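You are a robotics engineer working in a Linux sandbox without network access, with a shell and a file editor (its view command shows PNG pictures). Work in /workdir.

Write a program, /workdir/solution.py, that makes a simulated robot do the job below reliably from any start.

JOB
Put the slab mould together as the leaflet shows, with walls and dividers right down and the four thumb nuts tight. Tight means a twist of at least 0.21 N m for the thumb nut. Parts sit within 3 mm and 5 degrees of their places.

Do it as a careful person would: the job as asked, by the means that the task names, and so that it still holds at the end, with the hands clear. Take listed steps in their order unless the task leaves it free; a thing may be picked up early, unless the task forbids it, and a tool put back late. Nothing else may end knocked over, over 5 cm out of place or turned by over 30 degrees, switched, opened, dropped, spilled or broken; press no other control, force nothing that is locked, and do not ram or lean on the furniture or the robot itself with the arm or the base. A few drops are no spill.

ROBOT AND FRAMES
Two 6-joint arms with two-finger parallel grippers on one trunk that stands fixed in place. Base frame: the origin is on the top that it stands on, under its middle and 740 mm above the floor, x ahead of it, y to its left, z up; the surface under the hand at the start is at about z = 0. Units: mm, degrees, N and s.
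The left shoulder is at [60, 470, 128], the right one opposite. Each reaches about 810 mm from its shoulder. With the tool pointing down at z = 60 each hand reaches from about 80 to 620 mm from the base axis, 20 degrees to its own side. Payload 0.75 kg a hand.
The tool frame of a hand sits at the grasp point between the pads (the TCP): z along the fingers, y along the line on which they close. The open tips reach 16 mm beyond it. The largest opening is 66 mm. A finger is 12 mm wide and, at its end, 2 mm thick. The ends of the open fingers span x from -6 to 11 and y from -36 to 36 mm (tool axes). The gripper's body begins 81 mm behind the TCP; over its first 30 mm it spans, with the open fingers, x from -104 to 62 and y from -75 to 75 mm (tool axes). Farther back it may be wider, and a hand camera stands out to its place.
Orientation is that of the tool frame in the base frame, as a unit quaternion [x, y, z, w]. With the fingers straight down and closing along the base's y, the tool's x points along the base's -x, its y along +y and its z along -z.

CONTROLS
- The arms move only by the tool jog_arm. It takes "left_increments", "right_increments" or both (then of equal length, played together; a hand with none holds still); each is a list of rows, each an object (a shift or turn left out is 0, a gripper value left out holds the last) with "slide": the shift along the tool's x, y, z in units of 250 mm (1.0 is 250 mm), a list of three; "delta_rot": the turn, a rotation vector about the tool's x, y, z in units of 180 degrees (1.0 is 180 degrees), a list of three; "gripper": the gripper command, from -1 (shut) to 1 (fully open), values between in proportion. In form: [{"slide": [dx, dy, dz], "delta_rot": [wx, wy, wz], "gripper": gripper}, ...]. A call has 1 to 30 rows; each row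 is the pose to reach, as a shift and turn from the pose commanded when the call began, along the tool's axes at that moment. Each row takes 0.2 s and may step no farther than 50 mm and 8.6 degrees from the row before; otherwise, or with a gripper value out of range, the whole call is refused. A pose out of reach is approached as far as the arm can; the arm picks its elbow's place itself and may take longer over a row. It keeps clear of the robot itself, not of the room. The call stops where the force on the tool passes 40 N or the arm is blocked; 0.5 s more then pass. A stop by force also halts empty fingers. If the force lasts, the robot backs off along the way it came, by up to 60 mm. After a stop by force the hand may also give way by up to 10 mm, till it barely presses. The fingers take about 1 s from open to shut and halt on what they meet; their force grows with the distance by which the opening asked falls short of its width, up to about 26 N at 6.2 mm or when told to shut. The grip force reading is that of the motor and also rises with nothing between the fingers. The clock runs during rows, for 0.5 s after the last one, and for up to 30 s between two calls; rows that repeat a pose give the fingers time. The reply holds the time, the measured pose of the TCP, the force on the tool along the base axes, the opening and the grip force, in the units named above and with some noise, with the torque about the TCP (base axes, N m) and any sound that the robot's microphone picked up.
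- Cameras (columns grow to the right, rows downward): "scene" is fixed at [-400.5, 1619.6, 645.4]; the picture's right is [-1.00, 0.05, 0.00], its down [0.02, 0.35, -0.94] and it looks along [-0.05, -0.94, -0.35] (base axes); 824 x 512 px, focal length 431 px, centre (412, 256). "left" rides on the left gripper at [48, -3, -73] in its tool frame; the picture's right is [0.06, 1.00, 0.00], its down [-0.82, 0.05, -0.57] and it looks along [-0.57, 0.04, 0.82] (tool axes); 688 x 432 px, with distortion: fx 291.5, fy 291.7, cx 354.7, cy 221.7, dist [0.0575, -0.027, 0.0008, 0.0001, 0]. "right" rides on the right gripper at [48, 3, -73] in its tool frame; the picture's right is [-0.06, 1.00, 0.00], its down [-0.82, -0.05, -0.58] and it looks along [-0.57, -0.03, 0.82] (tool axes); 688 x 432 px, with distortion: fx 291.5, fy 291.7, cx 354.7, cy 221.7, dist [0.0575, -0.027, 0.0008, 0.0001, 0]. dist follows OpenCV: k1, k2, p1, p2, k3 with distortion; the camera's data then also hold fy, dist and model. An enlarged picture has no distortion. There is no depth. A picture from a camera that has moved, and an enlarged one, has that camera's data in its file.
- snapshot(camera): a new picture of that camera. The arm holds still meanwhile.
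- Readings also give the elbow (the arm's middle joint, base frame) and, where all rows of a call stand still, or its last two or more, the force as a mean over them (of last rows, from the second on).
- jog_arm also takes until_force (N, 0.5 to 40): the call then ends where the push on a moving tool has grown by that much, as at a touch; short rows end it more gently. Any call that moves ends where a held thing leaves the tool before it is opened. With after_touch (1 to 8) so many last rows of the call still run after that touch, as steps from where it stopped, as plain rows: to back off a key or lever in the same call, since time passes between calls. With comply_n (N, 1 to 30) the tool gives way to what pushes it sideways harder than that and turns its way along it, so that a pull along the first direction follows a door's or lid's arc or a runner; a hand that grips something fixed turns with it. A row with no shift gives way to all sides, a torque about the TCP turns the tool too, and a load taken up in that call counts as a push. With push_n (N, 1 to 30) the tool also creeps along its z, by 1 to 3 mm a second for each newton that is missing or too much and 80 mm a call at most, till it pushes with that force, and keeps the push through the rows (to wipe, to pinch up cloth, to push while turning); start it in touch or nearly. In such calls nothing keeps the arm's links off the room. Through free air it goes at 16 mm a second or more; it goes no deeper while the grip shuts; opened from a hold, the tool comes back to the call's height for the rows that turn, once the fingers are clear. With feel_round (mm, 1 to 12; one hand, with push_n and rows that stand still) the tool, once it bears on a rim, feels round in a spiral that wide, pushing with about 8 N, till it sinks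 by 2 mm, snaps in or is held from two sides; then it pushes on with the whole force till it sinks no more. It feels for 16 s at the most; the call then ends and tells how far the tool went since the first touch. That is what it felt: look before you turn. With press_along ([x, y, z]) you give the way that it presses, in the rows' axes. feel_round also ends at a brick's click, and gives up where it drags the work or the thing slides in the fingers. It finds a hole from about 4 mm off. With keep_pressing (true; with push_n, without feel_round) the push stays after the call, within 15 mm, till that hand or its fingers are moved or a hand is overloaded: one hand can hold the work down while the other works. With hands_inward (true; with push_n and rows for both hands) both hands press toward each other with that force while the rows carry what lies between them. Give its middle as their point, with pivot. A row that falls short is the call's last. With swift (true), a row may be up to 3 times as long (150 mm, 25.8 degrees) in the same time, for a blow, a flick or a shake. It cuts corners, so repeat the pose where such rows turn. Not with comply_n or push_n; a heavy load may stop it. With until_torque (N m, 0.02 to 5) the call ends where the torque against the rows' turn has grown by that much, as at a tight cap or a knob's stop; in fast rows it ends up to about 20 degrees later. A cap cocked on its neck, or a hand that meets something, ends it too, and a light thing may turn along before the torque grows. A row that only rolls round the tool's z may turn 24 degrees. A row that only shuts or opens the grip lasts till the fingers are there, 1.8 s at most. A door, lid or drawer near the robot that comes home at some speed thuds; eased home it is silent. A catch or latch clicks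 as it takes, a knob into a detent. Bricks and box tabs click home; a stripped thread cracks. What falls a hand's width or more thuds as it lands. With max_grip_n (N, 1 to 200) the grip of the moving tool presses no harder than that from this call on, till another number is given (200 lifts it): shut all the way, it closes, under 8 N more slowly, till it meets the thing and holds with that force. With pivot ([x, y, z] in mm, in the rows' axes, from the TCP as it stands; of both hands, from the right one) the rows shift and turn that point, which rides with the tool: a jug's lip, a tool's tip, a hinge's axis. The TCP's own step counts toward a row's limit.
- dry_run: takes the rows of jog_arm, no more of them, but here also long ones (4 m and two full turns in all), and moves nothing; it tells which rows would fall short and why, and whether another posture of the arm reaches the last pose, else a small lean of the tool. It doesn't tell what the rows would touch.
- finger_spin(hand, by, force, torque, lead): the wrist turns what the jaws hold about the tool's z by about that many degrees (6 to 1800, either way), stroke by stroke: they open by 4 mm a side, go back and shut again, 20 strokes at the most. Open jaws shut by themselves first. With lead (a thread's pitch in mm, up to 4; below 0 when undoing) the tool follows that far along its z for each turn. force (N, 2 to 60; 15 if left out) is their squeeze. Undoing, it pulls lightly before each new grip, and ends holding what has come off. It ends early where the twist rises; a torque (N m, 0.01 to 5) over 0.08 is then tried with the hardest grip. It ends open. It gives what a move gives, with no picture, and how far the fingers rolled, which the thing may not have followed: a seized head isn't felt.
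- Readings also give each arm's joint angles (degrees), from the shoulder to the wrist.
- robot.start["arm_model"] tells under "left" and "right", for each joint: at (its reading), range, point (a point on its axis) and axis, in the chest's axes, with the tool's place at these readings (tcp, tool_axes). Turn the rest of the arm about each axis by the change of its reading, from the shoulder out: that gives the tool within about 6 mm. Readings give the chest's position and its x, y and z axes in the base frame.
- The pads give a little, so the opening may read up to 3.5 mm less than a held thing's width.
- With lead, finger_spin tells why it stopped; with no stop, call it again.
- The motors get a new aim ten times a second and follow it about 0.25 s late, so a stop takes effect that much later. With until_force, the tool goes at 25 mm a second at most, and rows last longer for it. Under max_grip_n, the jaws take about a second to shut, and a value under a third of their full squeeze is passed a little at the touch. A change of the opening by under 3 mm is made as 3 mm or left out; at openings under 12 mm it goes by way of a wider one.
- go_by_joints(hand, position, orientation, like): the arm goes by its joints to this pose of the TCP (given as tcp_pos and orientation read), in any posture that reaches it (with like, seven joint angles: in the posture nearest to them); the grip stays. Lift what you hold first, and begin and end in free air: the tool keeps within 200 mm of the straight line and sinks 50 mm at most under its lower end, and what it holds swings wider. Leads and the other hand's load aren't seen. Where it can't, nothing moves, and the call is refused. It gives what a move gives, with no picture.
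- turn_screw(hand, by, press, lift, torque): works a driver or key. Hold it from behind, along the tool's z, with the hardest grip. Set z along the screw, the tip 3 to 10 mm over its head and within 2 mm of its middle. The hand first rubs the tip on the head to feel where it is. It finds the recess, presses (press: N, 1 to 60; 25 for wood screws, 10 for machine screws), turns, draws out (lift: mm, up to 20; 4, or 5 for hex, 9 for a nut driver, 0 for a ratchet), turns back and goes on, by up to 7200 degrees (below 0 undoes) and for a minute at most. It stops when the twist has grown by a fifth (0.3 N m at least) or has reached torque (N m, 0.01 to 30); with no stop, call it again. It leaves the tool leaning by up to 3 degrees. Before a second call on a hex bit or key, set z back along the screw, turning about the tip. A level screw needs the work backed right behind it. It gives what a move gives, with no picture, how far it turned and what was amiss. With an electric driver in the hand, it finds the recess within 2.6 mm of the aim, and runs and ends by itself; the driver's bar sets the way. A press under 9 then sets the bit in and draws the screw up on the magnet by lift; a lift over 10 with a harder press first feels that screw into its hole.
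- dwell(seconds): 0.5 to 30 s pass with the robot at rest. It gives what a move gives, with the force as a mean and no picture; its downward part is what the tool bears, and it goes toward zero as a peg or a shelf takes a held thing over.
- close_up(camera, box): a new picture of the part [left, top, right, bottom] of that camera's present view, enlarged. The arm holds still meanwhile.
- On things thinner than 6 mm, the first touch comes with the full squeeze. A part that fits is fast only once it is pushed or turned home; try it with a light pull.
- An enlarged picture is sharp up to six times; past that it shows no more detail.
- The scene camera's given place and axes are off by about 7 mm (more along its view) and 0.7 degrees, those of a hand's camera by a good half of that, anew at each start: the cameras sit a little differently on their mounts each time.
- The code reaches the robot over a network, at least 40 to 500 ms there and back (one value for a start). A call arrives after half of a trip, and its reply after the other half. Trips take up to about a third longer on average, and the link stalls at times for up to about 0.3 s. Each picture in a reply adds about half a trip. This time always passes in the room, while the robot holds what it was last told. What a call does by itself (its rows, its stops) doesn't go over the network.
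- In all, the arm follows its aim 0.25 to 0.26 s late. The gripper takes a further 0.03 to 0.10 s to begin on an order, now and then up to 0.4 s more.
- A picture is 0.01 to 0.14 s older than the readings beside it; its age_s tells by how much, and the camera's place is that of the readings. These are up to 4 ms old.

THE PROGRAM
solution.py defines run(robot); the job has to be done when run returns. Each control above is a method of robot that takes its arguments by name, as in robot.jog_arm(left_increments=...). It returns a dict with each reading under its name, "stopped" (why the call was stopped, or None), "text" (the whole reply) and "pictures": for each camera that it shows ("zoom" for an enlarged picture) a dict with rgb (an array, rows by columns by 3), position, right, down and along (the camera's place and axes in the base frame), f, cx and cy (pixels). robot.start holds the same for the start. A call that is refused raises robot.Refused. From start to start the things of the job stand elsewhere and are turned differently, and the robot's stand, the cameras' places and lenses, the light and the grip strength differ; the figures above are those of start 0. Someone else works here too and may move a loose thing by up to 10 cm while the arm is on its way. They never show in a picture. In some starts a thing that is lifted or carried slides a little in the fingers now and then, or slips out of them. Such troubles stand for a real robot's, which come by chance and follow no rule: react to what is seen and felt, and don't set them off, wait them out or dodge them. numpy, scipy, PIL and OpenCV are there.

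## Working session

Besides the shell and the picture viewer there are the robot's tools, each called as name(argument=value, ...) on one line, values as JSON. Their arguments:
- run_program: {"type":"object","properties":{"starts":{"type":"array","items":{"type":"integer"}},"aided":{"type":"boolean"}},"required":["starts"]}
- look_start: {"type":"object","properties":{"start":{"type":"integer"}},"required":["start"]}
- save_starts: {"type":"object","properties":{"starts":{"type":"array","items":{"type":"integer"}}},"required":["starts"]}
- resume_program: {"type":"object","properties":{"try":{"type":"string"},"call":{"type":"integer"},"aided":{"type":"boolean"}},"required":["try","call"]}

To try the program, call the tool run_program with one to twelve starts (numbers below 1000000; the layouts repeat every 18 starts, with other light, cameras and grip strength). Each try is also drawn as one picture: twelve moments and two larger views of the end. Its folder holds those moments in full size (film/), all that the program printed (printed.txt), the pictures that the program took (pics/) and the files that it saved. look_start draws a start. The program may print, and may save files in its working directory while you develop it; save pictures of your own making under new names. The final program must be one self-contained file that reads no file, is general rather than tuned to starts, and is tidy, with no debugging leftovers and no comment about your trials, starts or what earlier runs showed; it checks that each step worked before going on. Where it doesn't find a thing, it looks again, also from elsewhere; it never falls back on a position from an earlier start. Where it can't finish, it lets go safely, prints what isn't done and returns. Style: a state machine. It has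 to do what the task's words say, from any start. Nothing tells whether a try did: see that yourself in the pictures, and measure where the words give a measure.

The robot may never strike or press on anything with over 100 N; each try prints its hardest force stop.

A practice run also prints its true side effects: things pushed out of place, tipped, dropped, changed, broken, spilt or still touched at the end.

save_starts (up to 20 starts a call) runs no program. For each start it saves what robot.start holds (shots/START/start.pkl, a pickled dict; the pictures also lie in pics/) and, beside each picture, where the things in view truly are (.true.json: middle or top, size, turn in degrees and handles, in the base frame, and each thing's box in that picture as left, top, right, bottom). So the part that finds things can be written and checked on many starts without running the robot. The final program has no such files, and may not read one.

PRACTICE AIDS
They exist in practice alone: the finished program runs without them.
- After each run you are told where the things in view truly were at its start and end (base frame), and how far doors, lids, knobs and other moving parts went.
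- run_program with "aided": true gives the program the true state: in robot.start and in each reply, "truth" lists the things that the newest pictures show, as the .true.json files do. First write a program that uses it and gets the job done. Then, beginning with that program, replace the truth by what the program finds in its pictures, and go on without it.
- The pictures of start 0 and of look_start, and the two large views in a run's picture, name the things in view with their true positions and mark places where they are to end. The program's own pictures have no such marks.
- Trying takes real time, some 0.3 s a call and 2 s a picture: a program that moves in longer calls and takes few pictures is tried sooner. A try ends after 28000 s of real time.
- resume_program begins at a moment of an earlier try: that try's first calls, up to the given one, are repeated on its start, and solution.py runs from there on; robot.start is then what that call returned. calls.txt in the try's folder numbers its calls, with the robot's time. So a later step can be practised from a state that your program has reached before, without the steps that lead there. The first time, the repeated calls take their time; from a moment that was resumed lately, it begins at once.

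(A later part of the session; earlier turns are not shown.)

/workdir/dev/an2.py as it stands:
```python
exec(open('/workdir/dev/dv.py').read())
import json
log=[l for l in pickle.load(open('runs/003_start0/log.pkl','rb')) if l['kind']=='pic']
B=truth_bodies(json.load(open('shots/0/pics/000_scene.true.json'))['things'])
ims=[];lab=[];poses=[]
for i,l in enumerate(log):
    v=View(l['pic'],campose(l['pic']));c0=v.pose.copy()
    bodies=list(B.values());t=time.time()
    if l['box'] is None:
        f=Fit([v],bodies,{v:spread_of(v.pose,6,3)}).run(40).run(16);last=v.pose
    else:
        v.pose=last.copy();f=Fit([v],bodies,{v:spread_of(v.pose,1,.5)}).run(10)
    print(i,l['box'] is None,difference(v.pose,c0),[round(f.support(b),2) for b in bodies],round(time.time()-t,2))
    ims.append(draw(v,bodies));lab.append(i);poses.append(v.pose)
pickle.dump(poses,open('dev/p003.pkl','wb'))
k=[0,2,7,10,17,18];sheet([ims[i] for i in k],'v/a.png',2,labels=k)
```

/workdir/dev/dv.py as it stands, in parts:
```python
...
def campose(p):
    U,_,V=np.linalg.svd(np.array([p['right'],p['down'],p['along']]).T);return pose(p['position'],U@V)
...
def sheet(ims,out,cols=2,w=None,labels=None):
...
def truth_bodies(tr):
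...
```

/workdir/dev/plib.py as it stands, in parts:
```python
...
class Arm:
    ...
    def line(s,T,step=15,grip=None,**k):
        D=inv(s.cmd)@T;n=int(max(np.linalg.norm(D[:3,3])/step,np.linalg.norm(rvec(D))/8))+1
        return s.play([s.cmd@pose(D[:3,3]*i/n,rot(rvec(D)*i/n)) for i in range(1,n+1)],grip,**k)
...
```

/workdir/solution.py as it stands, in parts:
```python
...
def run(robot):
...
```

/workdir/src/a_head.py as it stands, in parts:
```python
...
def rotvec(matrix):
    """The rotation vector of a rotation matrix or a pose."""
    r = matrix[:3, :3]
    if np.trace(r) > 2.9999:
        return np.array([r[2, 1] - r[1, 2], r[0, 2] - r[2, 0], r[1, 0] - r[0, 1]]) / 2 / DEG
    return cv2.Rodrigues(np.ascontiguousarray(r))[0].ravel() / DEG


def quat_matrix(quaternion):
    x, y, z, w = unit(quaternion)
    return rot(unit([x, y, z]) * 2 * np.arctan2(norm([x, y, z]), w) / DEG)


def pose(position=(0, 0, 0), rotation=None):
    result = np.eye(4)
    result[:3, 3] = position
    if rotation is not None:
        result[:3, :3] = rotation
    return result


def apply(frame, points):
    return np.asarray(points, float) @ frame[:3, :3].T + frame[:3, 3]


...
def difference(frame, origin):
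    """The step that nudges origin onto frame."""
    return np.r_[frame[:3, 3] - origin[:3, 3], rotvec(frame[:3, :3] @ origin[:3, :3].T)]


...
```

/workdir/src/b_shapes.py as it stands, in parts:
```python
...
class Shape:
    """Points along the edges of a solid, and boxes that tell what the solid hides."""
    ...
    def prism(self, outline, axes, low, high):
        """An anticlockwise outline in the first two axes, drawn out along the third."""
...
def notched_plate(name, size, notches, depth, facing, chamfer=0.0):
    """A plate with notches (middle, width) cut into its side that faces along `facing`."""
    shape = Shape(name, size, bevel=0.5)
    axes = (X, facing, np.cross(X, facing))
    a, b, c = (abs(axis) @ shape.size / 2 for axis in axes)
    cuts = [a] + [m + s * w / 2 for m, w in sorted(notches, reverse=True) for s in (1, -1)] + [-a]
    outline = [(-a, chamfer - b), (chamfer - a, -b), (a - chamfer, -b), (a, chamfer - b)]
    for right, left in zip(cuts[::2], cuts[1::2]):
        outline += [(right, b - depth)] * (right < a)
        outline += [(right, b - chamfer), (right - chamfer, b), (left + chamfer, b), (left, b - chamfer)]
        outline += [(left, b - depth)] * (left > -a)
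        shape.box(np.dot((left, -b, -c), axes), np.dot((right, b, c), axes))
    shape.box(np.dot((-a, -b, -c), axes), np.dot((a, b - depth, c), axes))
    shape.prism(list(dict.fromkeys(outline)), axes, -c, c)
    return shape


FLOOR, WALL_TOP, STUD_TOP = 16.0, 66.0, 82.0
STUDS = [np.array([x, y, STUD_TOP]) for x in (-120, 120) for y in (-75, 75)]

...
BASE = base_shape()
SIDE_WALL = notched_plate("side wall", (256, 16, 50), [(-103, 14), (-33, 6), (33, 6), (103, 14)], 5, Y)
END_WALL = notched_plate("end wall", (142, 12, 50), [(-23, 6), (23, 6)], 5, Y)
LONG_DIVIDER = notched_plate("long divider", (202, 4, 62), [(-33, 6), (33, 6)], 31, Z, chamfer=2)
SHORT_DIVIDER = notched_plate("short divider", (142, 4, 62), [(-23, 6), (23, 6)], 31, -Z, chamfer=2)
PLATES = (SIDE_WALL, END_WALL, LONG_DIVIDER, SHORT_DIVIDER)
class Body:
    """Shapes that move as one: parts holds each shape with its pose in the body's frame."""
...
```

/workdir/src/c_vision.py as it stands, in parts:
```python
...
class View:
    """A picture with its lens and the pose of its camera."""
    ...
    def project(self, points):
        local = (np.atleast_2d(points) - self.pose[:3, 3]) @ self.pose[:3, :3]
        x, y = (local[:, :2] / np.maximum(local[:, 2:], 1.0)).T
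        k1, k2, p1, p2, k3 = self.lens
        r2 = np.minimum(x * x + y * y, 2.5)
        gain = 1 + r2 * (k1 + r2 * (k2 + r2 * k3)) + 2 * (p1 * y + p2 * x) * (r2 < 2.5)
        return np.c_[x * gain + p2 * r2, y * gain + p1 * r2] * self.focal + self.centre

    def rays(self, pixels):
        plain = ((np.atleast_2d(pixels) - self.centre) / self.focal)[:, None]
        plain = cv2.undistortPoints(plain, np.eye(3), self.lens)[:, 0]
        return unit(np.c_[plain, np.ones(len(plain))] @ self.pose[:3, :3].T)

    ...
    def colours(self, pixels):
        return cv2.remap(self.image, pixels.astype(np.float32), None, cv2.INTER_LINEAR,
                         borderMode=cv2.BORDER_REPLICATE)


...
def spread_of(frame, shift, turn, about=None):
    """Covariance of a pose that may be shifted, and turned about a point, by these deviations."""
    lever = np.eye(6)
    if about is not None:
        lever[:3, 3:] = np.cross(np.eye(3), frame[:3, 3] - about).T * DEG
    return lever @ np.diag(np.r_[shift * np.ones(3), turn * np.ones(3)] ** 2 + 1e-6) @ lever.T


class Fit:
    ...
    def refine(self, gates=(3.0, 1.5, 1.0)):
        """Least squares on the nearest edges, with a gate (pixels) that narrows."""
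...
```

View /workdir/v/a.png

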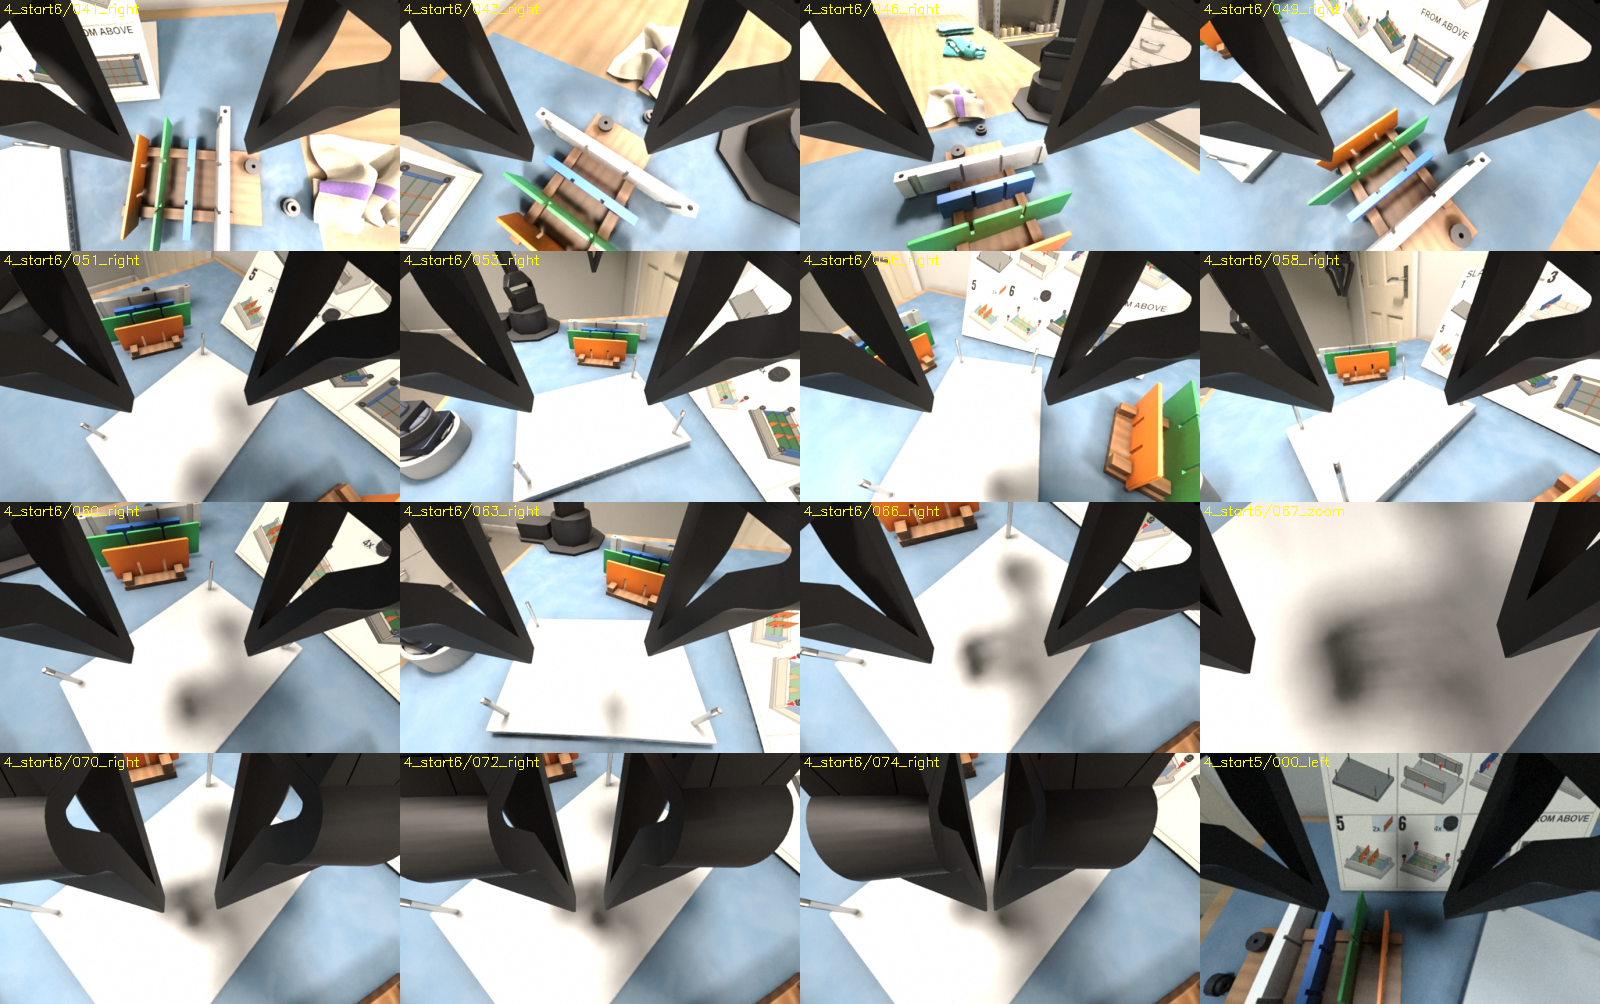

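```bash
cd /workdir; sed -i 's/outline += \[(right, b - depth)\] \* (right < a)/outline += [(right, b - depth)] if right < a else []/; s/outline += \[(left, b - depth)\] \* (left > -a)/outline += [(left, b - depth)] if left > -a else []/' src/b_shapes.py; rm v/a.png; python3 dev/an2.py
```

```text
0 True [ 1.23  0.91  0.23 -1.53 -0.1  -1.11] [0.43, 0.9, 0.0] 0.16
1 True [ 2.61  3.21 -1.23  0.09  1.8  -0.71] [0.0, 0.89, 0.0] 0.12
2 False [ 2.94  2.98 -1.24  0.15  1.87 -0.66] [0.0, 0.9, 0.0] 0.06
3 False [ 2.46  2.14 -2.85  0.58  1.76 -0.71] [0.0, 0.87, 0.0] 0.07
4 True [ 3.36  4.41 -1.41  0.36  2.13 -0.05] [0.0, 0.87, 0.0] 0.13
5 False [ 3.41  4.24 -1.49  0.42  2.13 -0.03] [0.0, 0.87, 0.0] 0.07
6 True [ 3.86  2.47  0.41 -0.94  0.53 -0.75] [0.0, 0.73, 0.0] 0.13
7 False [ 3.65  2.34  0.66 -0.87  0.49 -0.76] [0.0, 0.75, 0.0] 0.06
8 False [ 3.46  2.47  0.13 -0.89  0.38 -0.8 ] [0.0, 0.91, 0.0] 0.06
9 True [ 2.44  0.33  0.37 -1.01  0.01 -0.75] [0.0, 0.88, 0.0] 0.1
10 False [ 2.26  0.36  1.08 -1.03 -0.03 -0.83] [0.0, 0.74, 0.0] 0.05
11 True [ 1.69 -2.01 -0.81 -1.12 -0.09 -0.64] [0.0, 0.6, 0.0] 0.13
12 False [ 1.83 -2.12 -0.92 -1.1  -0.13 -0.65] [0.0, 0.84, 0.0] 0.06
13 True [ 2.34 -0.16 -0.08 -1.14  0.12 -0.69] [0.0, 0.81, 0.0] 0.1
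14 False [ 2.31 -0.47  0.1  -1.05  0.1  -0.8 ] [0.0, 0.99, 0.0] 0.05
15 True [-3.81  3.74 -8.23 -1.23 -0.52 -0.84] [0.82, 0.0, 0.86] 0.13
16 False [-3.09  1.67 -6.6  -0.74 -0.53 -1.04] [0.87, 0.0, 0.22] 0.06
17 True [ 3.05  1.03 -3.99  0.41 -0.3  -0.24] [0.81, 0.0, 0.25] 0.12
18 False [ 2.81  0.89 -3.48  0.53 -0.26 -0.09] [0.87, 0.0, 0.0] 0.06
```

View /workdir/v/a.png

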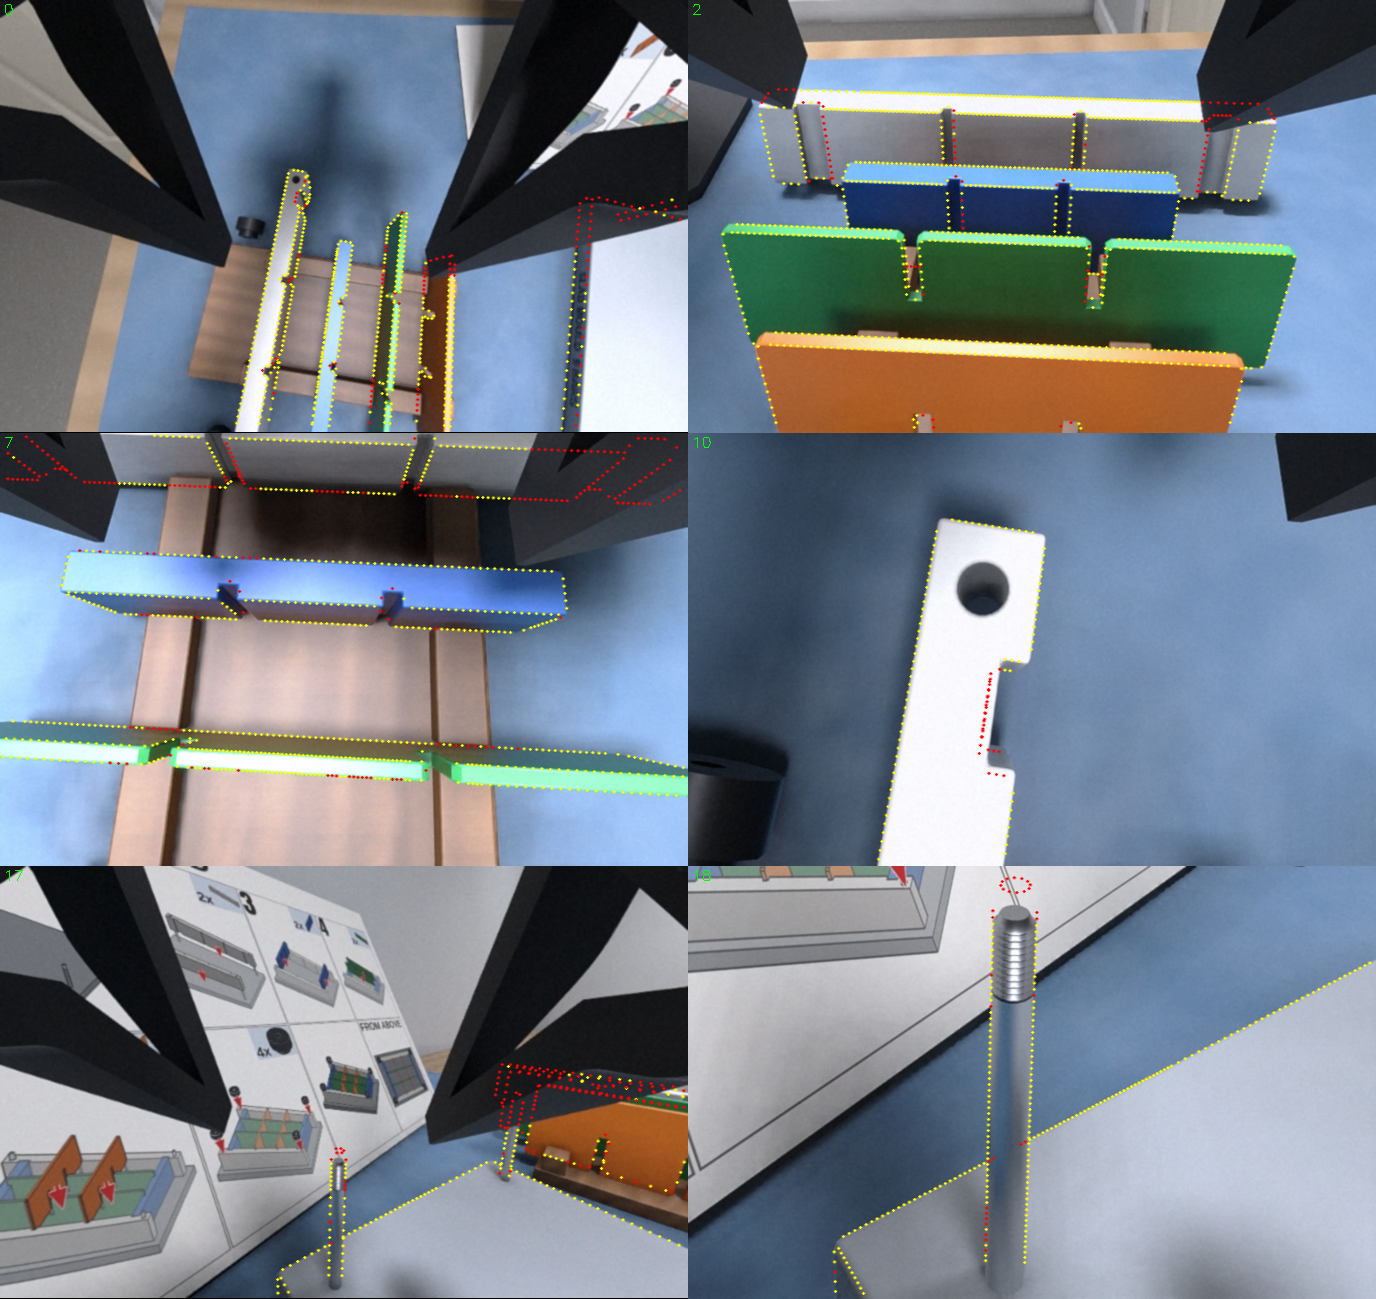

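```bash
cd /workdir; cat > dev/an3.py <<'E'
exec(open('/workdir/dev/dv.py').read())
import json
log=[l for l in pickle.load(open('runs/003_start0/log.pkl','rb')) if l['kind']=='pic']
B=truth_bodies(json.load(open('shots/0/pics/000_scene.true.json'))['things'])
P=pickle.load(open('dev/p003.pkl','rb'))
V=[View(l['pic'],p) for l,p in zip(log,P)]
plates=[Body(B['left'].pose@pl,s) for s,pl in B['left'].parts]
vs=V[:15]
free={v:spread_of(v.pose,2,1) for v in vs};free.update({b:spread_of(b.pose,1,1) for b in plates})
Fit(vs,plates,free).refine((2,1.5,1,1,.7))
for b in plates: print(b.parts[0][0].name,difference(inv(plates[0].pose)@b.pose,np.eye(4)))
def ortho(v,T,o,a,b,ra,rb,s=16):
    A,Bb=np.meshgrid(np.arange(ra[0],ra[1],1/s),np.arange(rb[1],rb[0],-1/s))
    pts=np.array(o)+A.reshape(-1,1)*a+Bb.reshape(-1,1)*b
    px=v.project(apply(T,pts)).reshape(*A.shape,2)
    im=np.clip(255*(v.colours(px)/255)**.7,0,255).astype(np.uint8)[...,::-1].copy()
    g=im.copy()
    for x in range(ra[0],ra[1]):
        cv2.line(g,((x-ra[0])*s,0),((x-ra[0])*s,999),(0,0,255) if x%5==0 else (0,0,0),1)
        if x%5==0: cv2.putText(im,str(x),((x-ra[0])*s+2,12),0,.45,(0,0,255),1)
    for y in range(rb[0],rb[1]):
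        cv2.line(g,(0,(rb[1]-y)*s),(2999,(rb[1]-y)*s),(0,0,255) if y%5==0 else (0,0,0),1)
        if y%5==0: cv2.putText(im,str(y),(0,(rb[1]-y)*s-2),0,.45,(0,0,255),1)
    return cv2.addWeighted(im,.7,g,.3,0)
ims=[ortho(V[10],plates[0].pose,(0,0,25),X,Y,(90,132),(-11,11)),ortho(V[12],plates[0].pose,(0,0,25),X,Y,(-132,-90),(-11,11)),
ortho(V[3],plates[0].pose,(0,8,0),X,Z,(15,57),(8,30)),ortho(V[8],plates[1].pose,(0,0,25),X,Y,(10,52),(-11,11)),
ortho(V[3],plates[2].pose,(0,2,0),X,Z,(15,57),(-3,33)),ortho(V[5],plates[3].pose,(0,2,0),X,Z,(10,52),(-25,11))]
sheet(ims,'v/a.png',2)
# base
top=Shape('t',(280,190,16),1.5);top.prism([(-140,-95),(140,-95),(140,95),(-140,95)],(X,Y,Z),0,16);top.box((-140,-95,0),(140,95,16))
bot=Shape('b',(280,190,16),1.5);bot.rows=top.rows[top.rows[:,11]<-.5];top.rows=top.rows[top.rows[:,11]>-.5]
st=Shape('s',(6,6,60));st.rod(0,0,18,76,3.);st.rim((0,0,82),2,Z,(4,2))
for s in (2,5,6,15):
    d=pickle.load(open(f'runs/004_start{s}/log.pkl','rb'));B=truth_bodies(d['start']['truth'])
    vs=[]
    for l in d['log']:
        if l['kind']=='pic' and l['tag']=='base':
            v=View(l['pic'],campose(l['pic']));Fit([v],list(B.values()),{v:spread_of(v.pose,6,3)}).run(48).run(16);vs.append(v)
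    T=B['base'].pose;bs=[Body(T.copy(),top),Body(T.copy(),bot)]+[Body(T@pose((x,y,0)),st) for x,y,_ in STUDS]
    free={v:spread_of(v.pose,3,1) for v in vs};free.update({b:spread_of(b.pose,2,0) for b in bs[2:]});free[bs[1]]=spread_of(T,(0,0,2),0)
    free[bs[0]]=spread_of(T,(1,1,2),(0,0,1))
    for h in('left','right'):free[B[h]]=spread_of(T,(1,1,0),(0,0,.5))
    Fit(vs,bs+[B['left'],B['right']],free).refine((4,3,2,1.5,1,1,.7))
    print(s,'floor',16+bs[0].pose[2,3],[(inv(bs[0].pose)@b.pose)[:3,3] for b in bs[1:]])
E
python3 dev/an3.py
```

```text
side wall [ 0. -0.  0. -0. -0.  0.]
end wall [ 0.02 51.09  0.19  0.37 -0.06  0.09]
long divider [-0.06 95.07  7.13  0.54 -0.05  0.06]
short divider [ -0.06 135.06   7.77   0.19  -0.04   0.03]
2 floor 19.498987872637365 [array([ 0.15, -0.4 , -2.84]), array([-119.14,  -75.75,   -3.83]), array([-119.16,   75.67,   -4.08]), array([119.34, -75.66,  -3.66]), array([119.36,  75.63,  -3.71])]
5 floor 19.306335526100895 [array([-0.06, -0.3 , -1.9 ]), array([-119.47,  -75.79,   -4.3 ]), array([-119.51,   75.37,   -3.68]), array([119.37, -75.93,  -3.55]), array([119.07,  75.58,  -3.97])]
6 floor 19.499328663654367 [array([-0.49, -0.01, -3.03]), array([-119.54,  -75.71,   -4.36]), array([-119.27,   75.65,   -4.27]), array([119.2 , -75.63,  -3.85]), array([119.44,  75.59,  -4.35])]
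15 floor 19.378028700821638 [array([-0.25,  0.77, -3.23]), array([-119.56,  -75.72,   -3.72]), array([-119.34,   75.7 ,   -4.36]), array([119.39, -75.69,  -3.51]), array([119.23,  75.7 ,  -3.47])]
```

View /workdir/v/a.png

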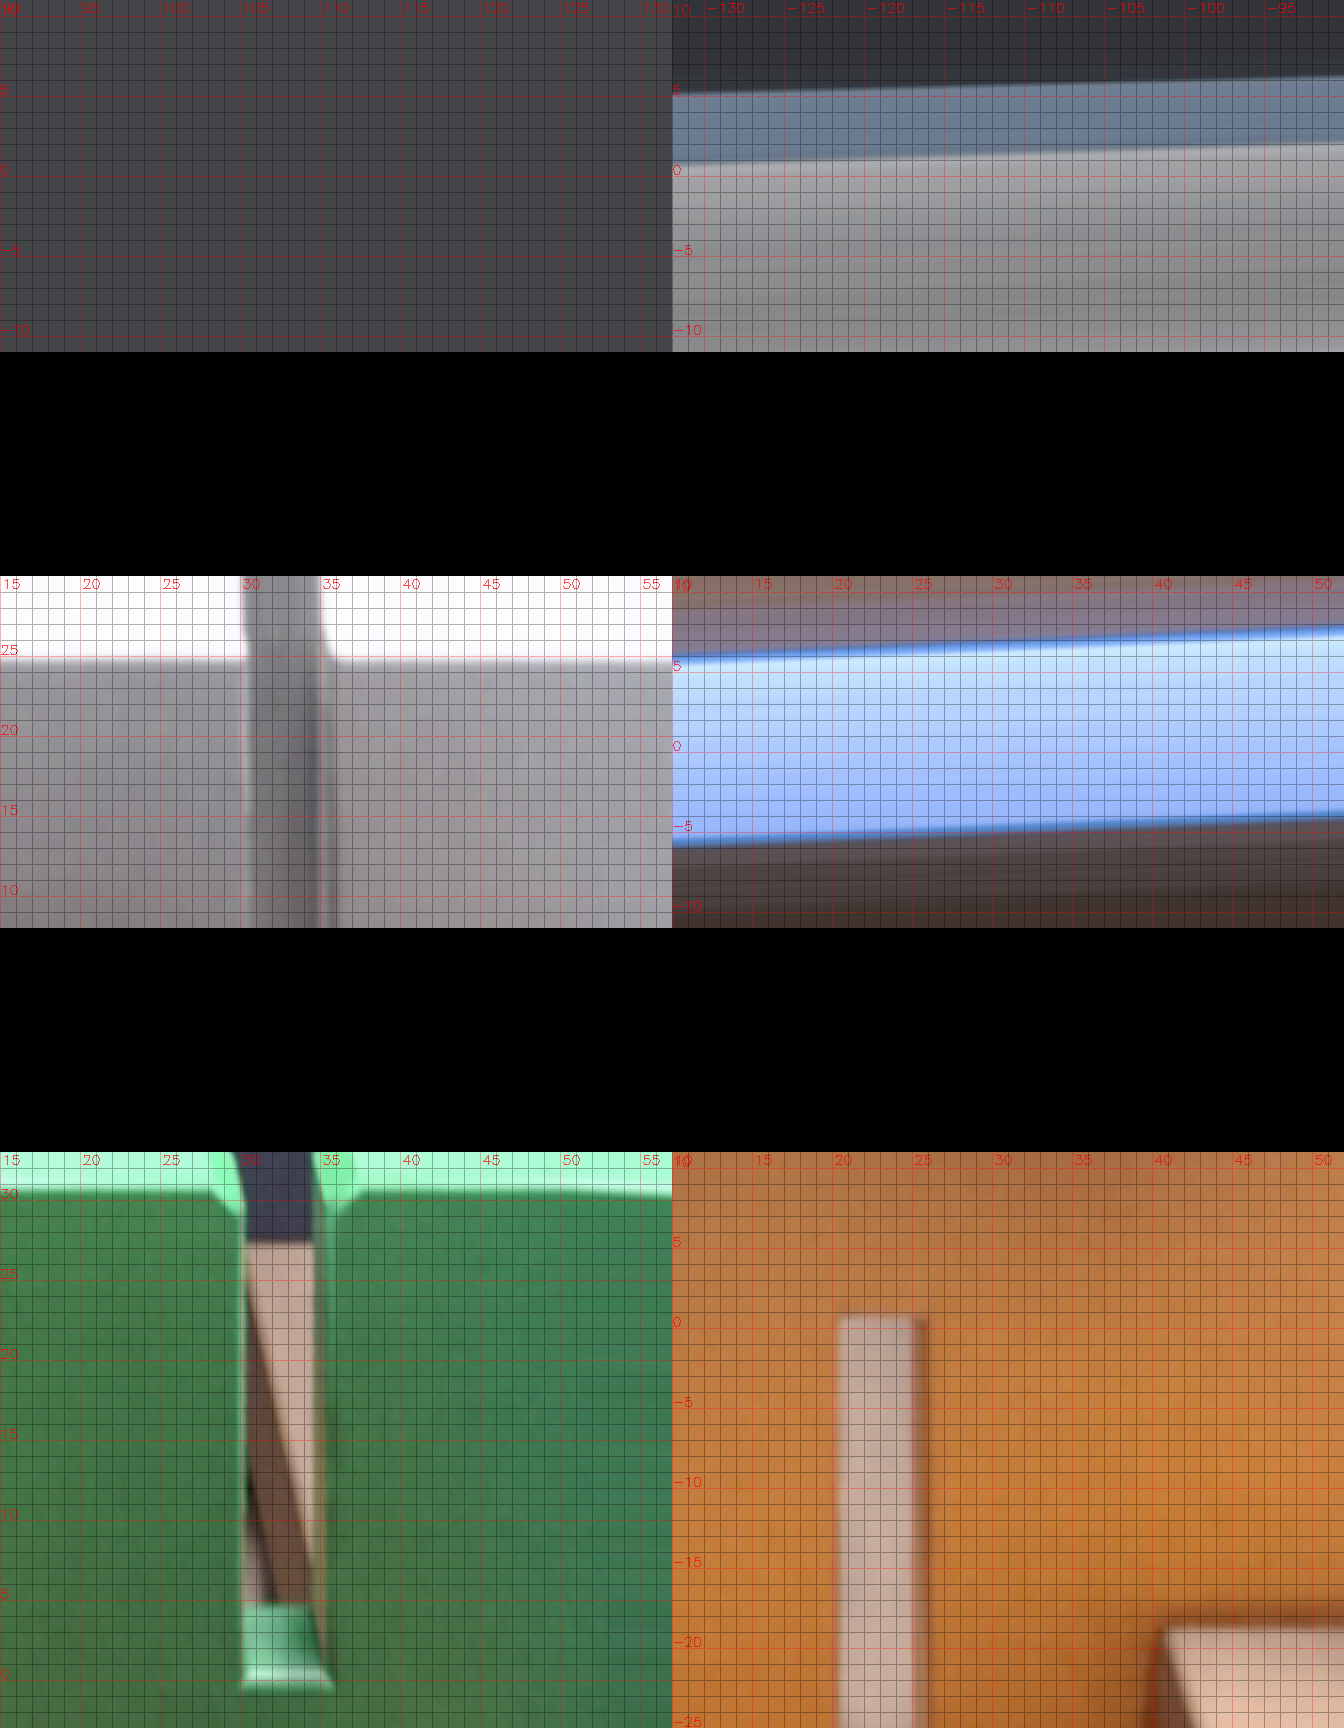

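```bash
cd /workdir; python3 - <<'E'
import re
s=open('src/b_shapes.py').read()
s=s.replace("16.0, 66.0, 82.0","20.0, 70.0, 82.0").replace("(-120, 120) for y in (-75, 75)","(-119.4, 119.4) for y in (-75.7, 75.7)")
s=s.replace("[(-103, 14), (-33, 6), (33, 6), (103, 14)], 5, Y)","[(-103.7, 13.4), (-33, 5.4), (33, 5.4), (103.7, 13.4)], 4, Y)")
s=s.replace("[(-23, 6), (23, 6)], 5, Y)","[(-23, 5.4), (23, 5.4)], 4, Y)").replace("[(-33, 6), (33, 6)], 31,","[(-33, 5.4), (33, 5.4)], 31.4,").replace("[(-23, 6), (23, 6)], 31,","[(-23, 5.4), (23, 5.4)], 31.4,")
open('src/b_shapes.py','w').write(s)
s=open('dev/an3.py').read()
s=s[:s.index('ims=[ortho')]+'''
ims=[ortho(V[12],plates[0].pose,(0,0,25),X,Y,(90,132),(-11,11)),ortho(V[10],plates[0].pose,(0,0,25),X,Y,(-132,-90),(-11,11)),
ortho(V[8],plates[1].pose,(0,0,25),X,Y,(-52,-10),(-11,11)),ortho(V[0],plates[0].pose,(0,0,-25),Y,X,(-90,170),(-80,80),s=2)]
sheet(ims,'v/a.png',2)
d=pickle.load(open('runs/004_start15/log.pkl','rb'))
fs=[l for l in d['log'] if l['kind']=='pic' and l['tag'].startswith('finger')]
print([(l['h'],l['w']) for l in fs])
ims=[]
for l in [fs[0],fs[1],fs[2],fs[4]]:
    im=(255*(l['pic']['rgb'][...,::-1]/255)**.5).astype(np.uint8).copy()
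    for x in range(0,688,50): cv2.line(im,(x,0),(x,6),(0,0,255),1);cv2.putText(im,str(x),(x,18),0,.35,(0,0,255),1)
    for y in range(0,432,50): cv2.line(im,(0,y),(6,y),(0,0,255),1);cv2.putText(im,str(y),(8,y),0,.35,(0,0,255),1)
    ims.append(im)
sheet(ims,'v/b.png',2)
'''
open('dev/an3.py','w').write(s)
E
python3 dev/an3.py
```

```text
side wall [ 0. -0.  0. -0. -0.  0.]
end wall [ 0.02 51.12  0.23  0.36 -0.02  0.06]
long divider [-0.23 95.06  7.22  0.54 -0.07  0.07]
short divider [ -0.21 135.12   7.88   0.34  -0.05   0.05]
[('left', 66.0), ('left', 66.0), ('left', 29.9), ('left', 17.0), ('left', 3.9), ('right', 66.0), ('right', 66.0), ('right', 29.9), ('right', 16.1), ('right', 3.9)]
```

View /workdir/v/a.png

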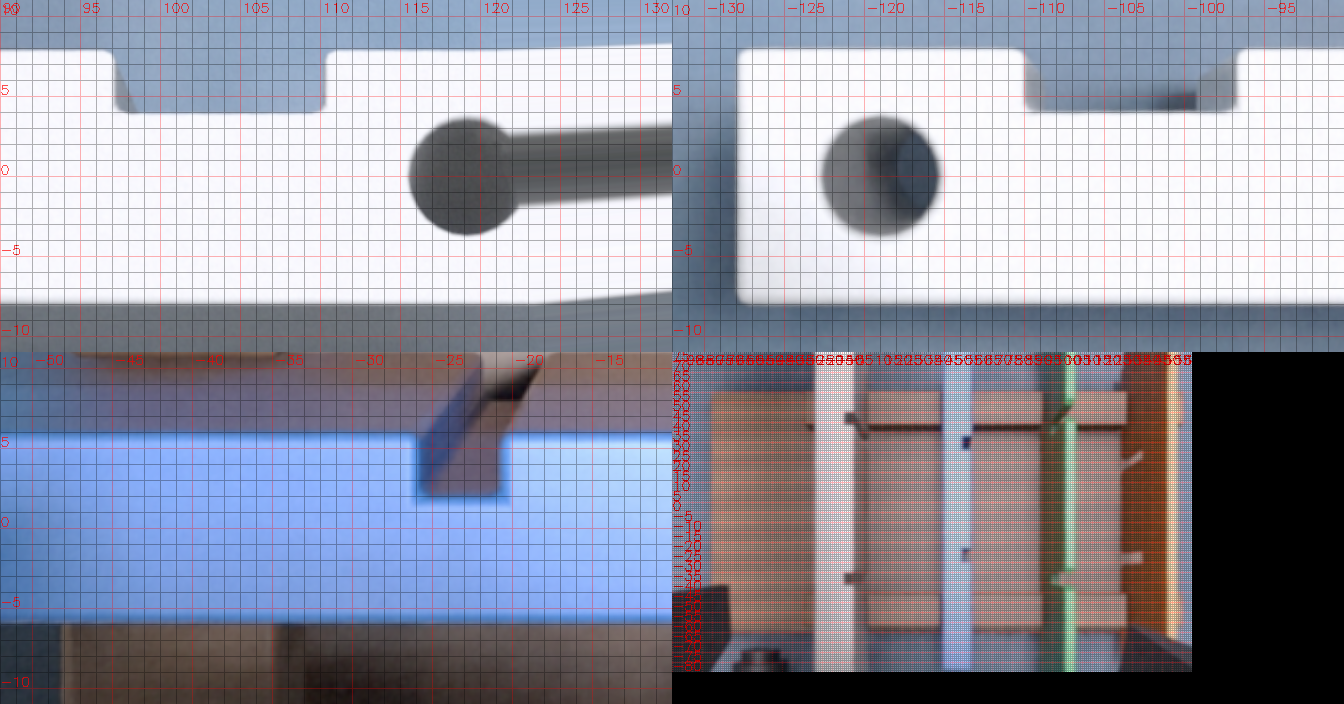

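View /workdir/v/b.png

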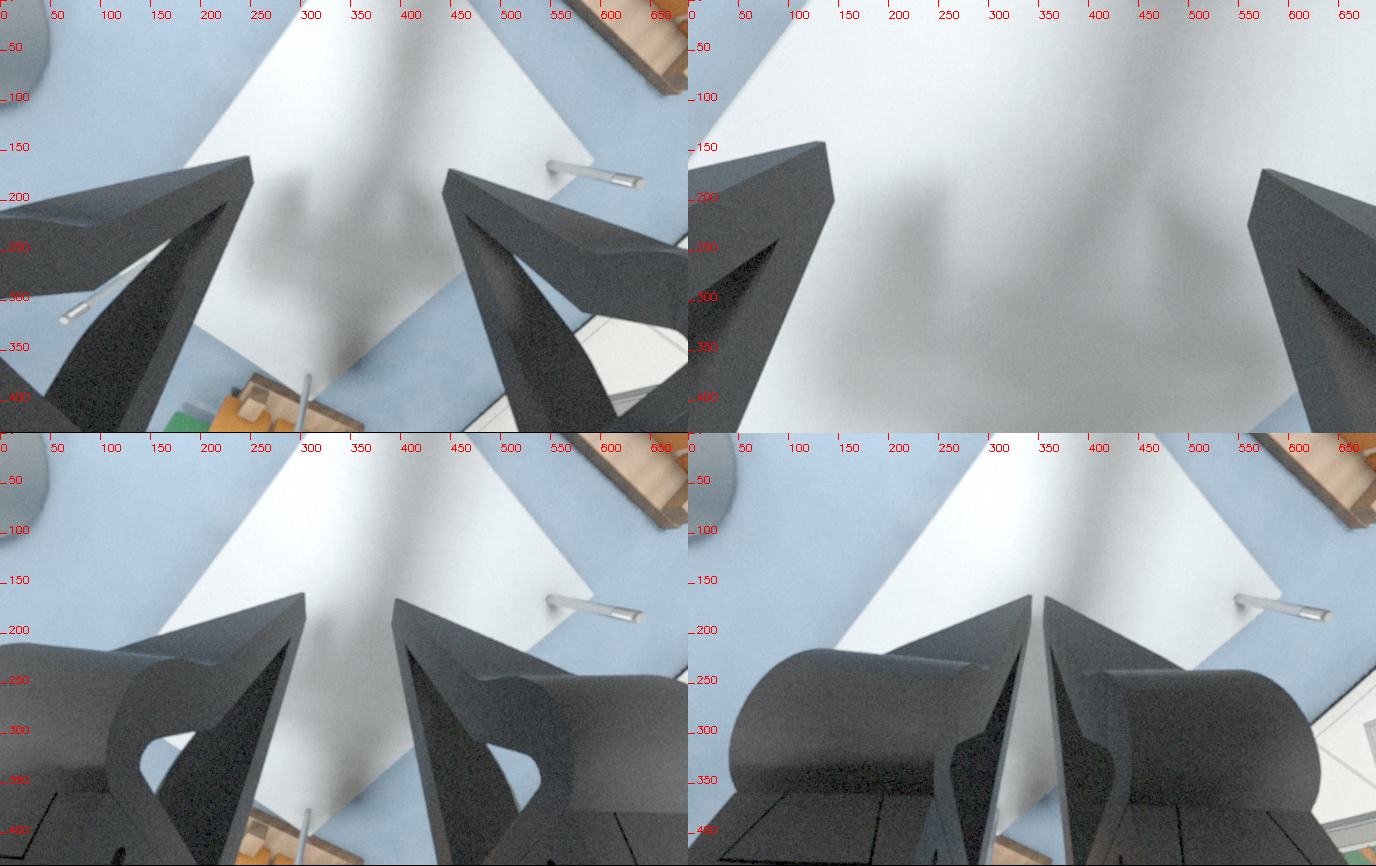

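```bash
cd /workdir; cat > dev/an4.py <<'E'
exec(open('/workdir/dev/dv.py').read())
d=pickle.load(open('runs/004_start15/log.pkl','rb'))
fs=[l for l in d['log'] if l['kind']=='pic' and l['tag'].startswith('finger')]
l=fs[0];eye=inv(l['read'])@campose(l['pic']);v=View(l['pic'],eye);print(eye)
def tri(obs):
    A=[];b=[]
    for (px,s,w) in obs:
        r=v.rays(np.array(px,float))[0];P=np.eye(3)-np.outer(r,r);A.append(P@np.diag([1,s,1]));b.append(P@(eye[:3,3]-s*w/2*Y))
    A=np.vstack(A);A=np.c_[A,np.vstack([-(np.eye(3)-np.outer(r,r))@Y[:,None] for r in [v.rays(np.array(o[0],float))[0] for o in obs]])]
    return np.linalg.lstsq(A,np.concatenate(b),rcond=None)[0]
print('A',tri([((249,156),-1,66),((449,169),1,66),((304,160),-1,29.9),((396,165),1,29.9),((343,162),-1,3.9),((356,163),1,3.9)]))
print('B',tri([((254,182),-1,66),((442,194),1,66),((306,185),-1,29.9),((391,190),1,29.9)]))
def plane(px,y): r=v.rays(np.array(px,float))[0];return eye[:3,3]+r*(y-eye[1,3])/r[1]
print(plane((146,432),-33),plane((517,432),33),plane((249,432),-15),plane((418,432),15))
print('C',tri([((0,213),-1,66),((688,252),1,66),((125,216),-1,29.9),((560,243),1,29.9),((203,219),-1,3.9),((490,237),1,3.9)]))
print('D',tri([((125,216),-1,29.9),((560,243),1,29.9),((203,219),-1,3.9),((490,237),1,3.9)]))
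print('E',tri([((95,226),-1,66),((592,255),1,66),((210,232),-1,29.9),((477,248),1,29.9),((295,238),-1,3.9),((395,243),1,3.9)]))
print('F',tri([((15,211),-1,29.9),((655,243),1,29.9),((125,216),-1,3.9),((550,238),1,3.9)]))
for s in range(0,18,4):
    st=pickle.load(open(f'shots/{s}/start.pkl','rb'))
    for h in('left','right'):
        p=st['pictures'][h];e=inv(pose(st[h+'_tcp_pos'],quat_matrix(st[h+'_orientation'])))@campose(p)
        print(s,h,e[:3,3],rotvec(e),p['f'],p['cx'],p['cy'],p['dist']*100,p['rgb'].shape)
E
python3 dev/an4.py
```

```text
[[  0.06  -0.82  -0.57  47.76]
 [  1.     0.05   0.03  -3.98]
 [  0.    -0.58   0.82 -73.02]
 [  0.     0.     0.     1.  ]]
A [ 7.68  0.28 17.94  3.07]
B [-1.79  0.02 17.86  2.97]
[ -7.41 -33.   -53.71] [-19.96  33.   -47.79] [  2.32 -15.   -56.96] [-29.11  15.   -45.11]
C [ 19.69  20.27 -35.52   2.96]
D [ 16.11  23.85 -30.39   3.16]
E [ 18.24   6.16 -36.36   3.46]
F [ 25.96  24.28 -43.33   3.94]
0 left [ 48.86  -3.56 -72.75] [-28.03 -26.39  83.55] 291.5 354.7 221.7 [ 5.75 -2.7   0.08  0.01  0.  ] (432, 688, 3)
0 right [ 48.11   3.55 -73.58] [-26.83 -28.43  90.19] 291.5 354.7 221.7 [ 5.75 -2.7   0.08  0.01  0.  ] (432, 688, 3)
4 left [ 47.47  -1.96 -72.74] [-28.05 -26.38  83.68] 291.5 354.7 221.7 [ 5.75 -2.7   0.08  0.01  0.  ] (432, 688, 3)
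4 right [ 46.62   2.99 -73.48] [-26.76 -28.54  90.34] 291.5 354.7 221.7 [ 5.75 -2.7   0.08  0.01  0.  ] (432, 688, 3)
8 left [ 47.91  -4.11 -72.88] [-28.05 -26.46  83.62] 291.5 354.7 221.7 [ 5.75 -2.7   0.08  0.01  0.  ] (432, 688, 3)
8 right [ 49.12   3.21 -73.45] [-26.76 -28.55  90.33] 291.5 354.7 221.7 [ 5.75 -2.7   0.08  0.01  0.  ] (432, 688, 3)
12 left [ 47.18  -2.01 -72.95] [-27.98 -26.35  83.58] 291.5 354.7 221.7 [ 5.75 -2.7   0.08  0.01  0.  ] (432, 688, 3)
12 right [ 46.95   2.93 -73.26] [-26.87 -28.49  90.12] 291.5 354.7 221.7 [ 5.75 -2.7   0.08  0.01  0.  ] (432, 688, 3)
16 left [ 47.87  -3.71 -72.87] [-27.97 -26.38  83.6 ] 291.5 354.7 221.7 [ 5.75 -2.7   0.08  0.01  0.  ] (432, 688, 3)
16 right [ 48.32   3.2  -73.76] [-26.78 -28.6   90.22] 291.5 354.7 221.7 [ 5.75 -2.7   0.08  0.01  0.  ] (432, 688, 3)
```

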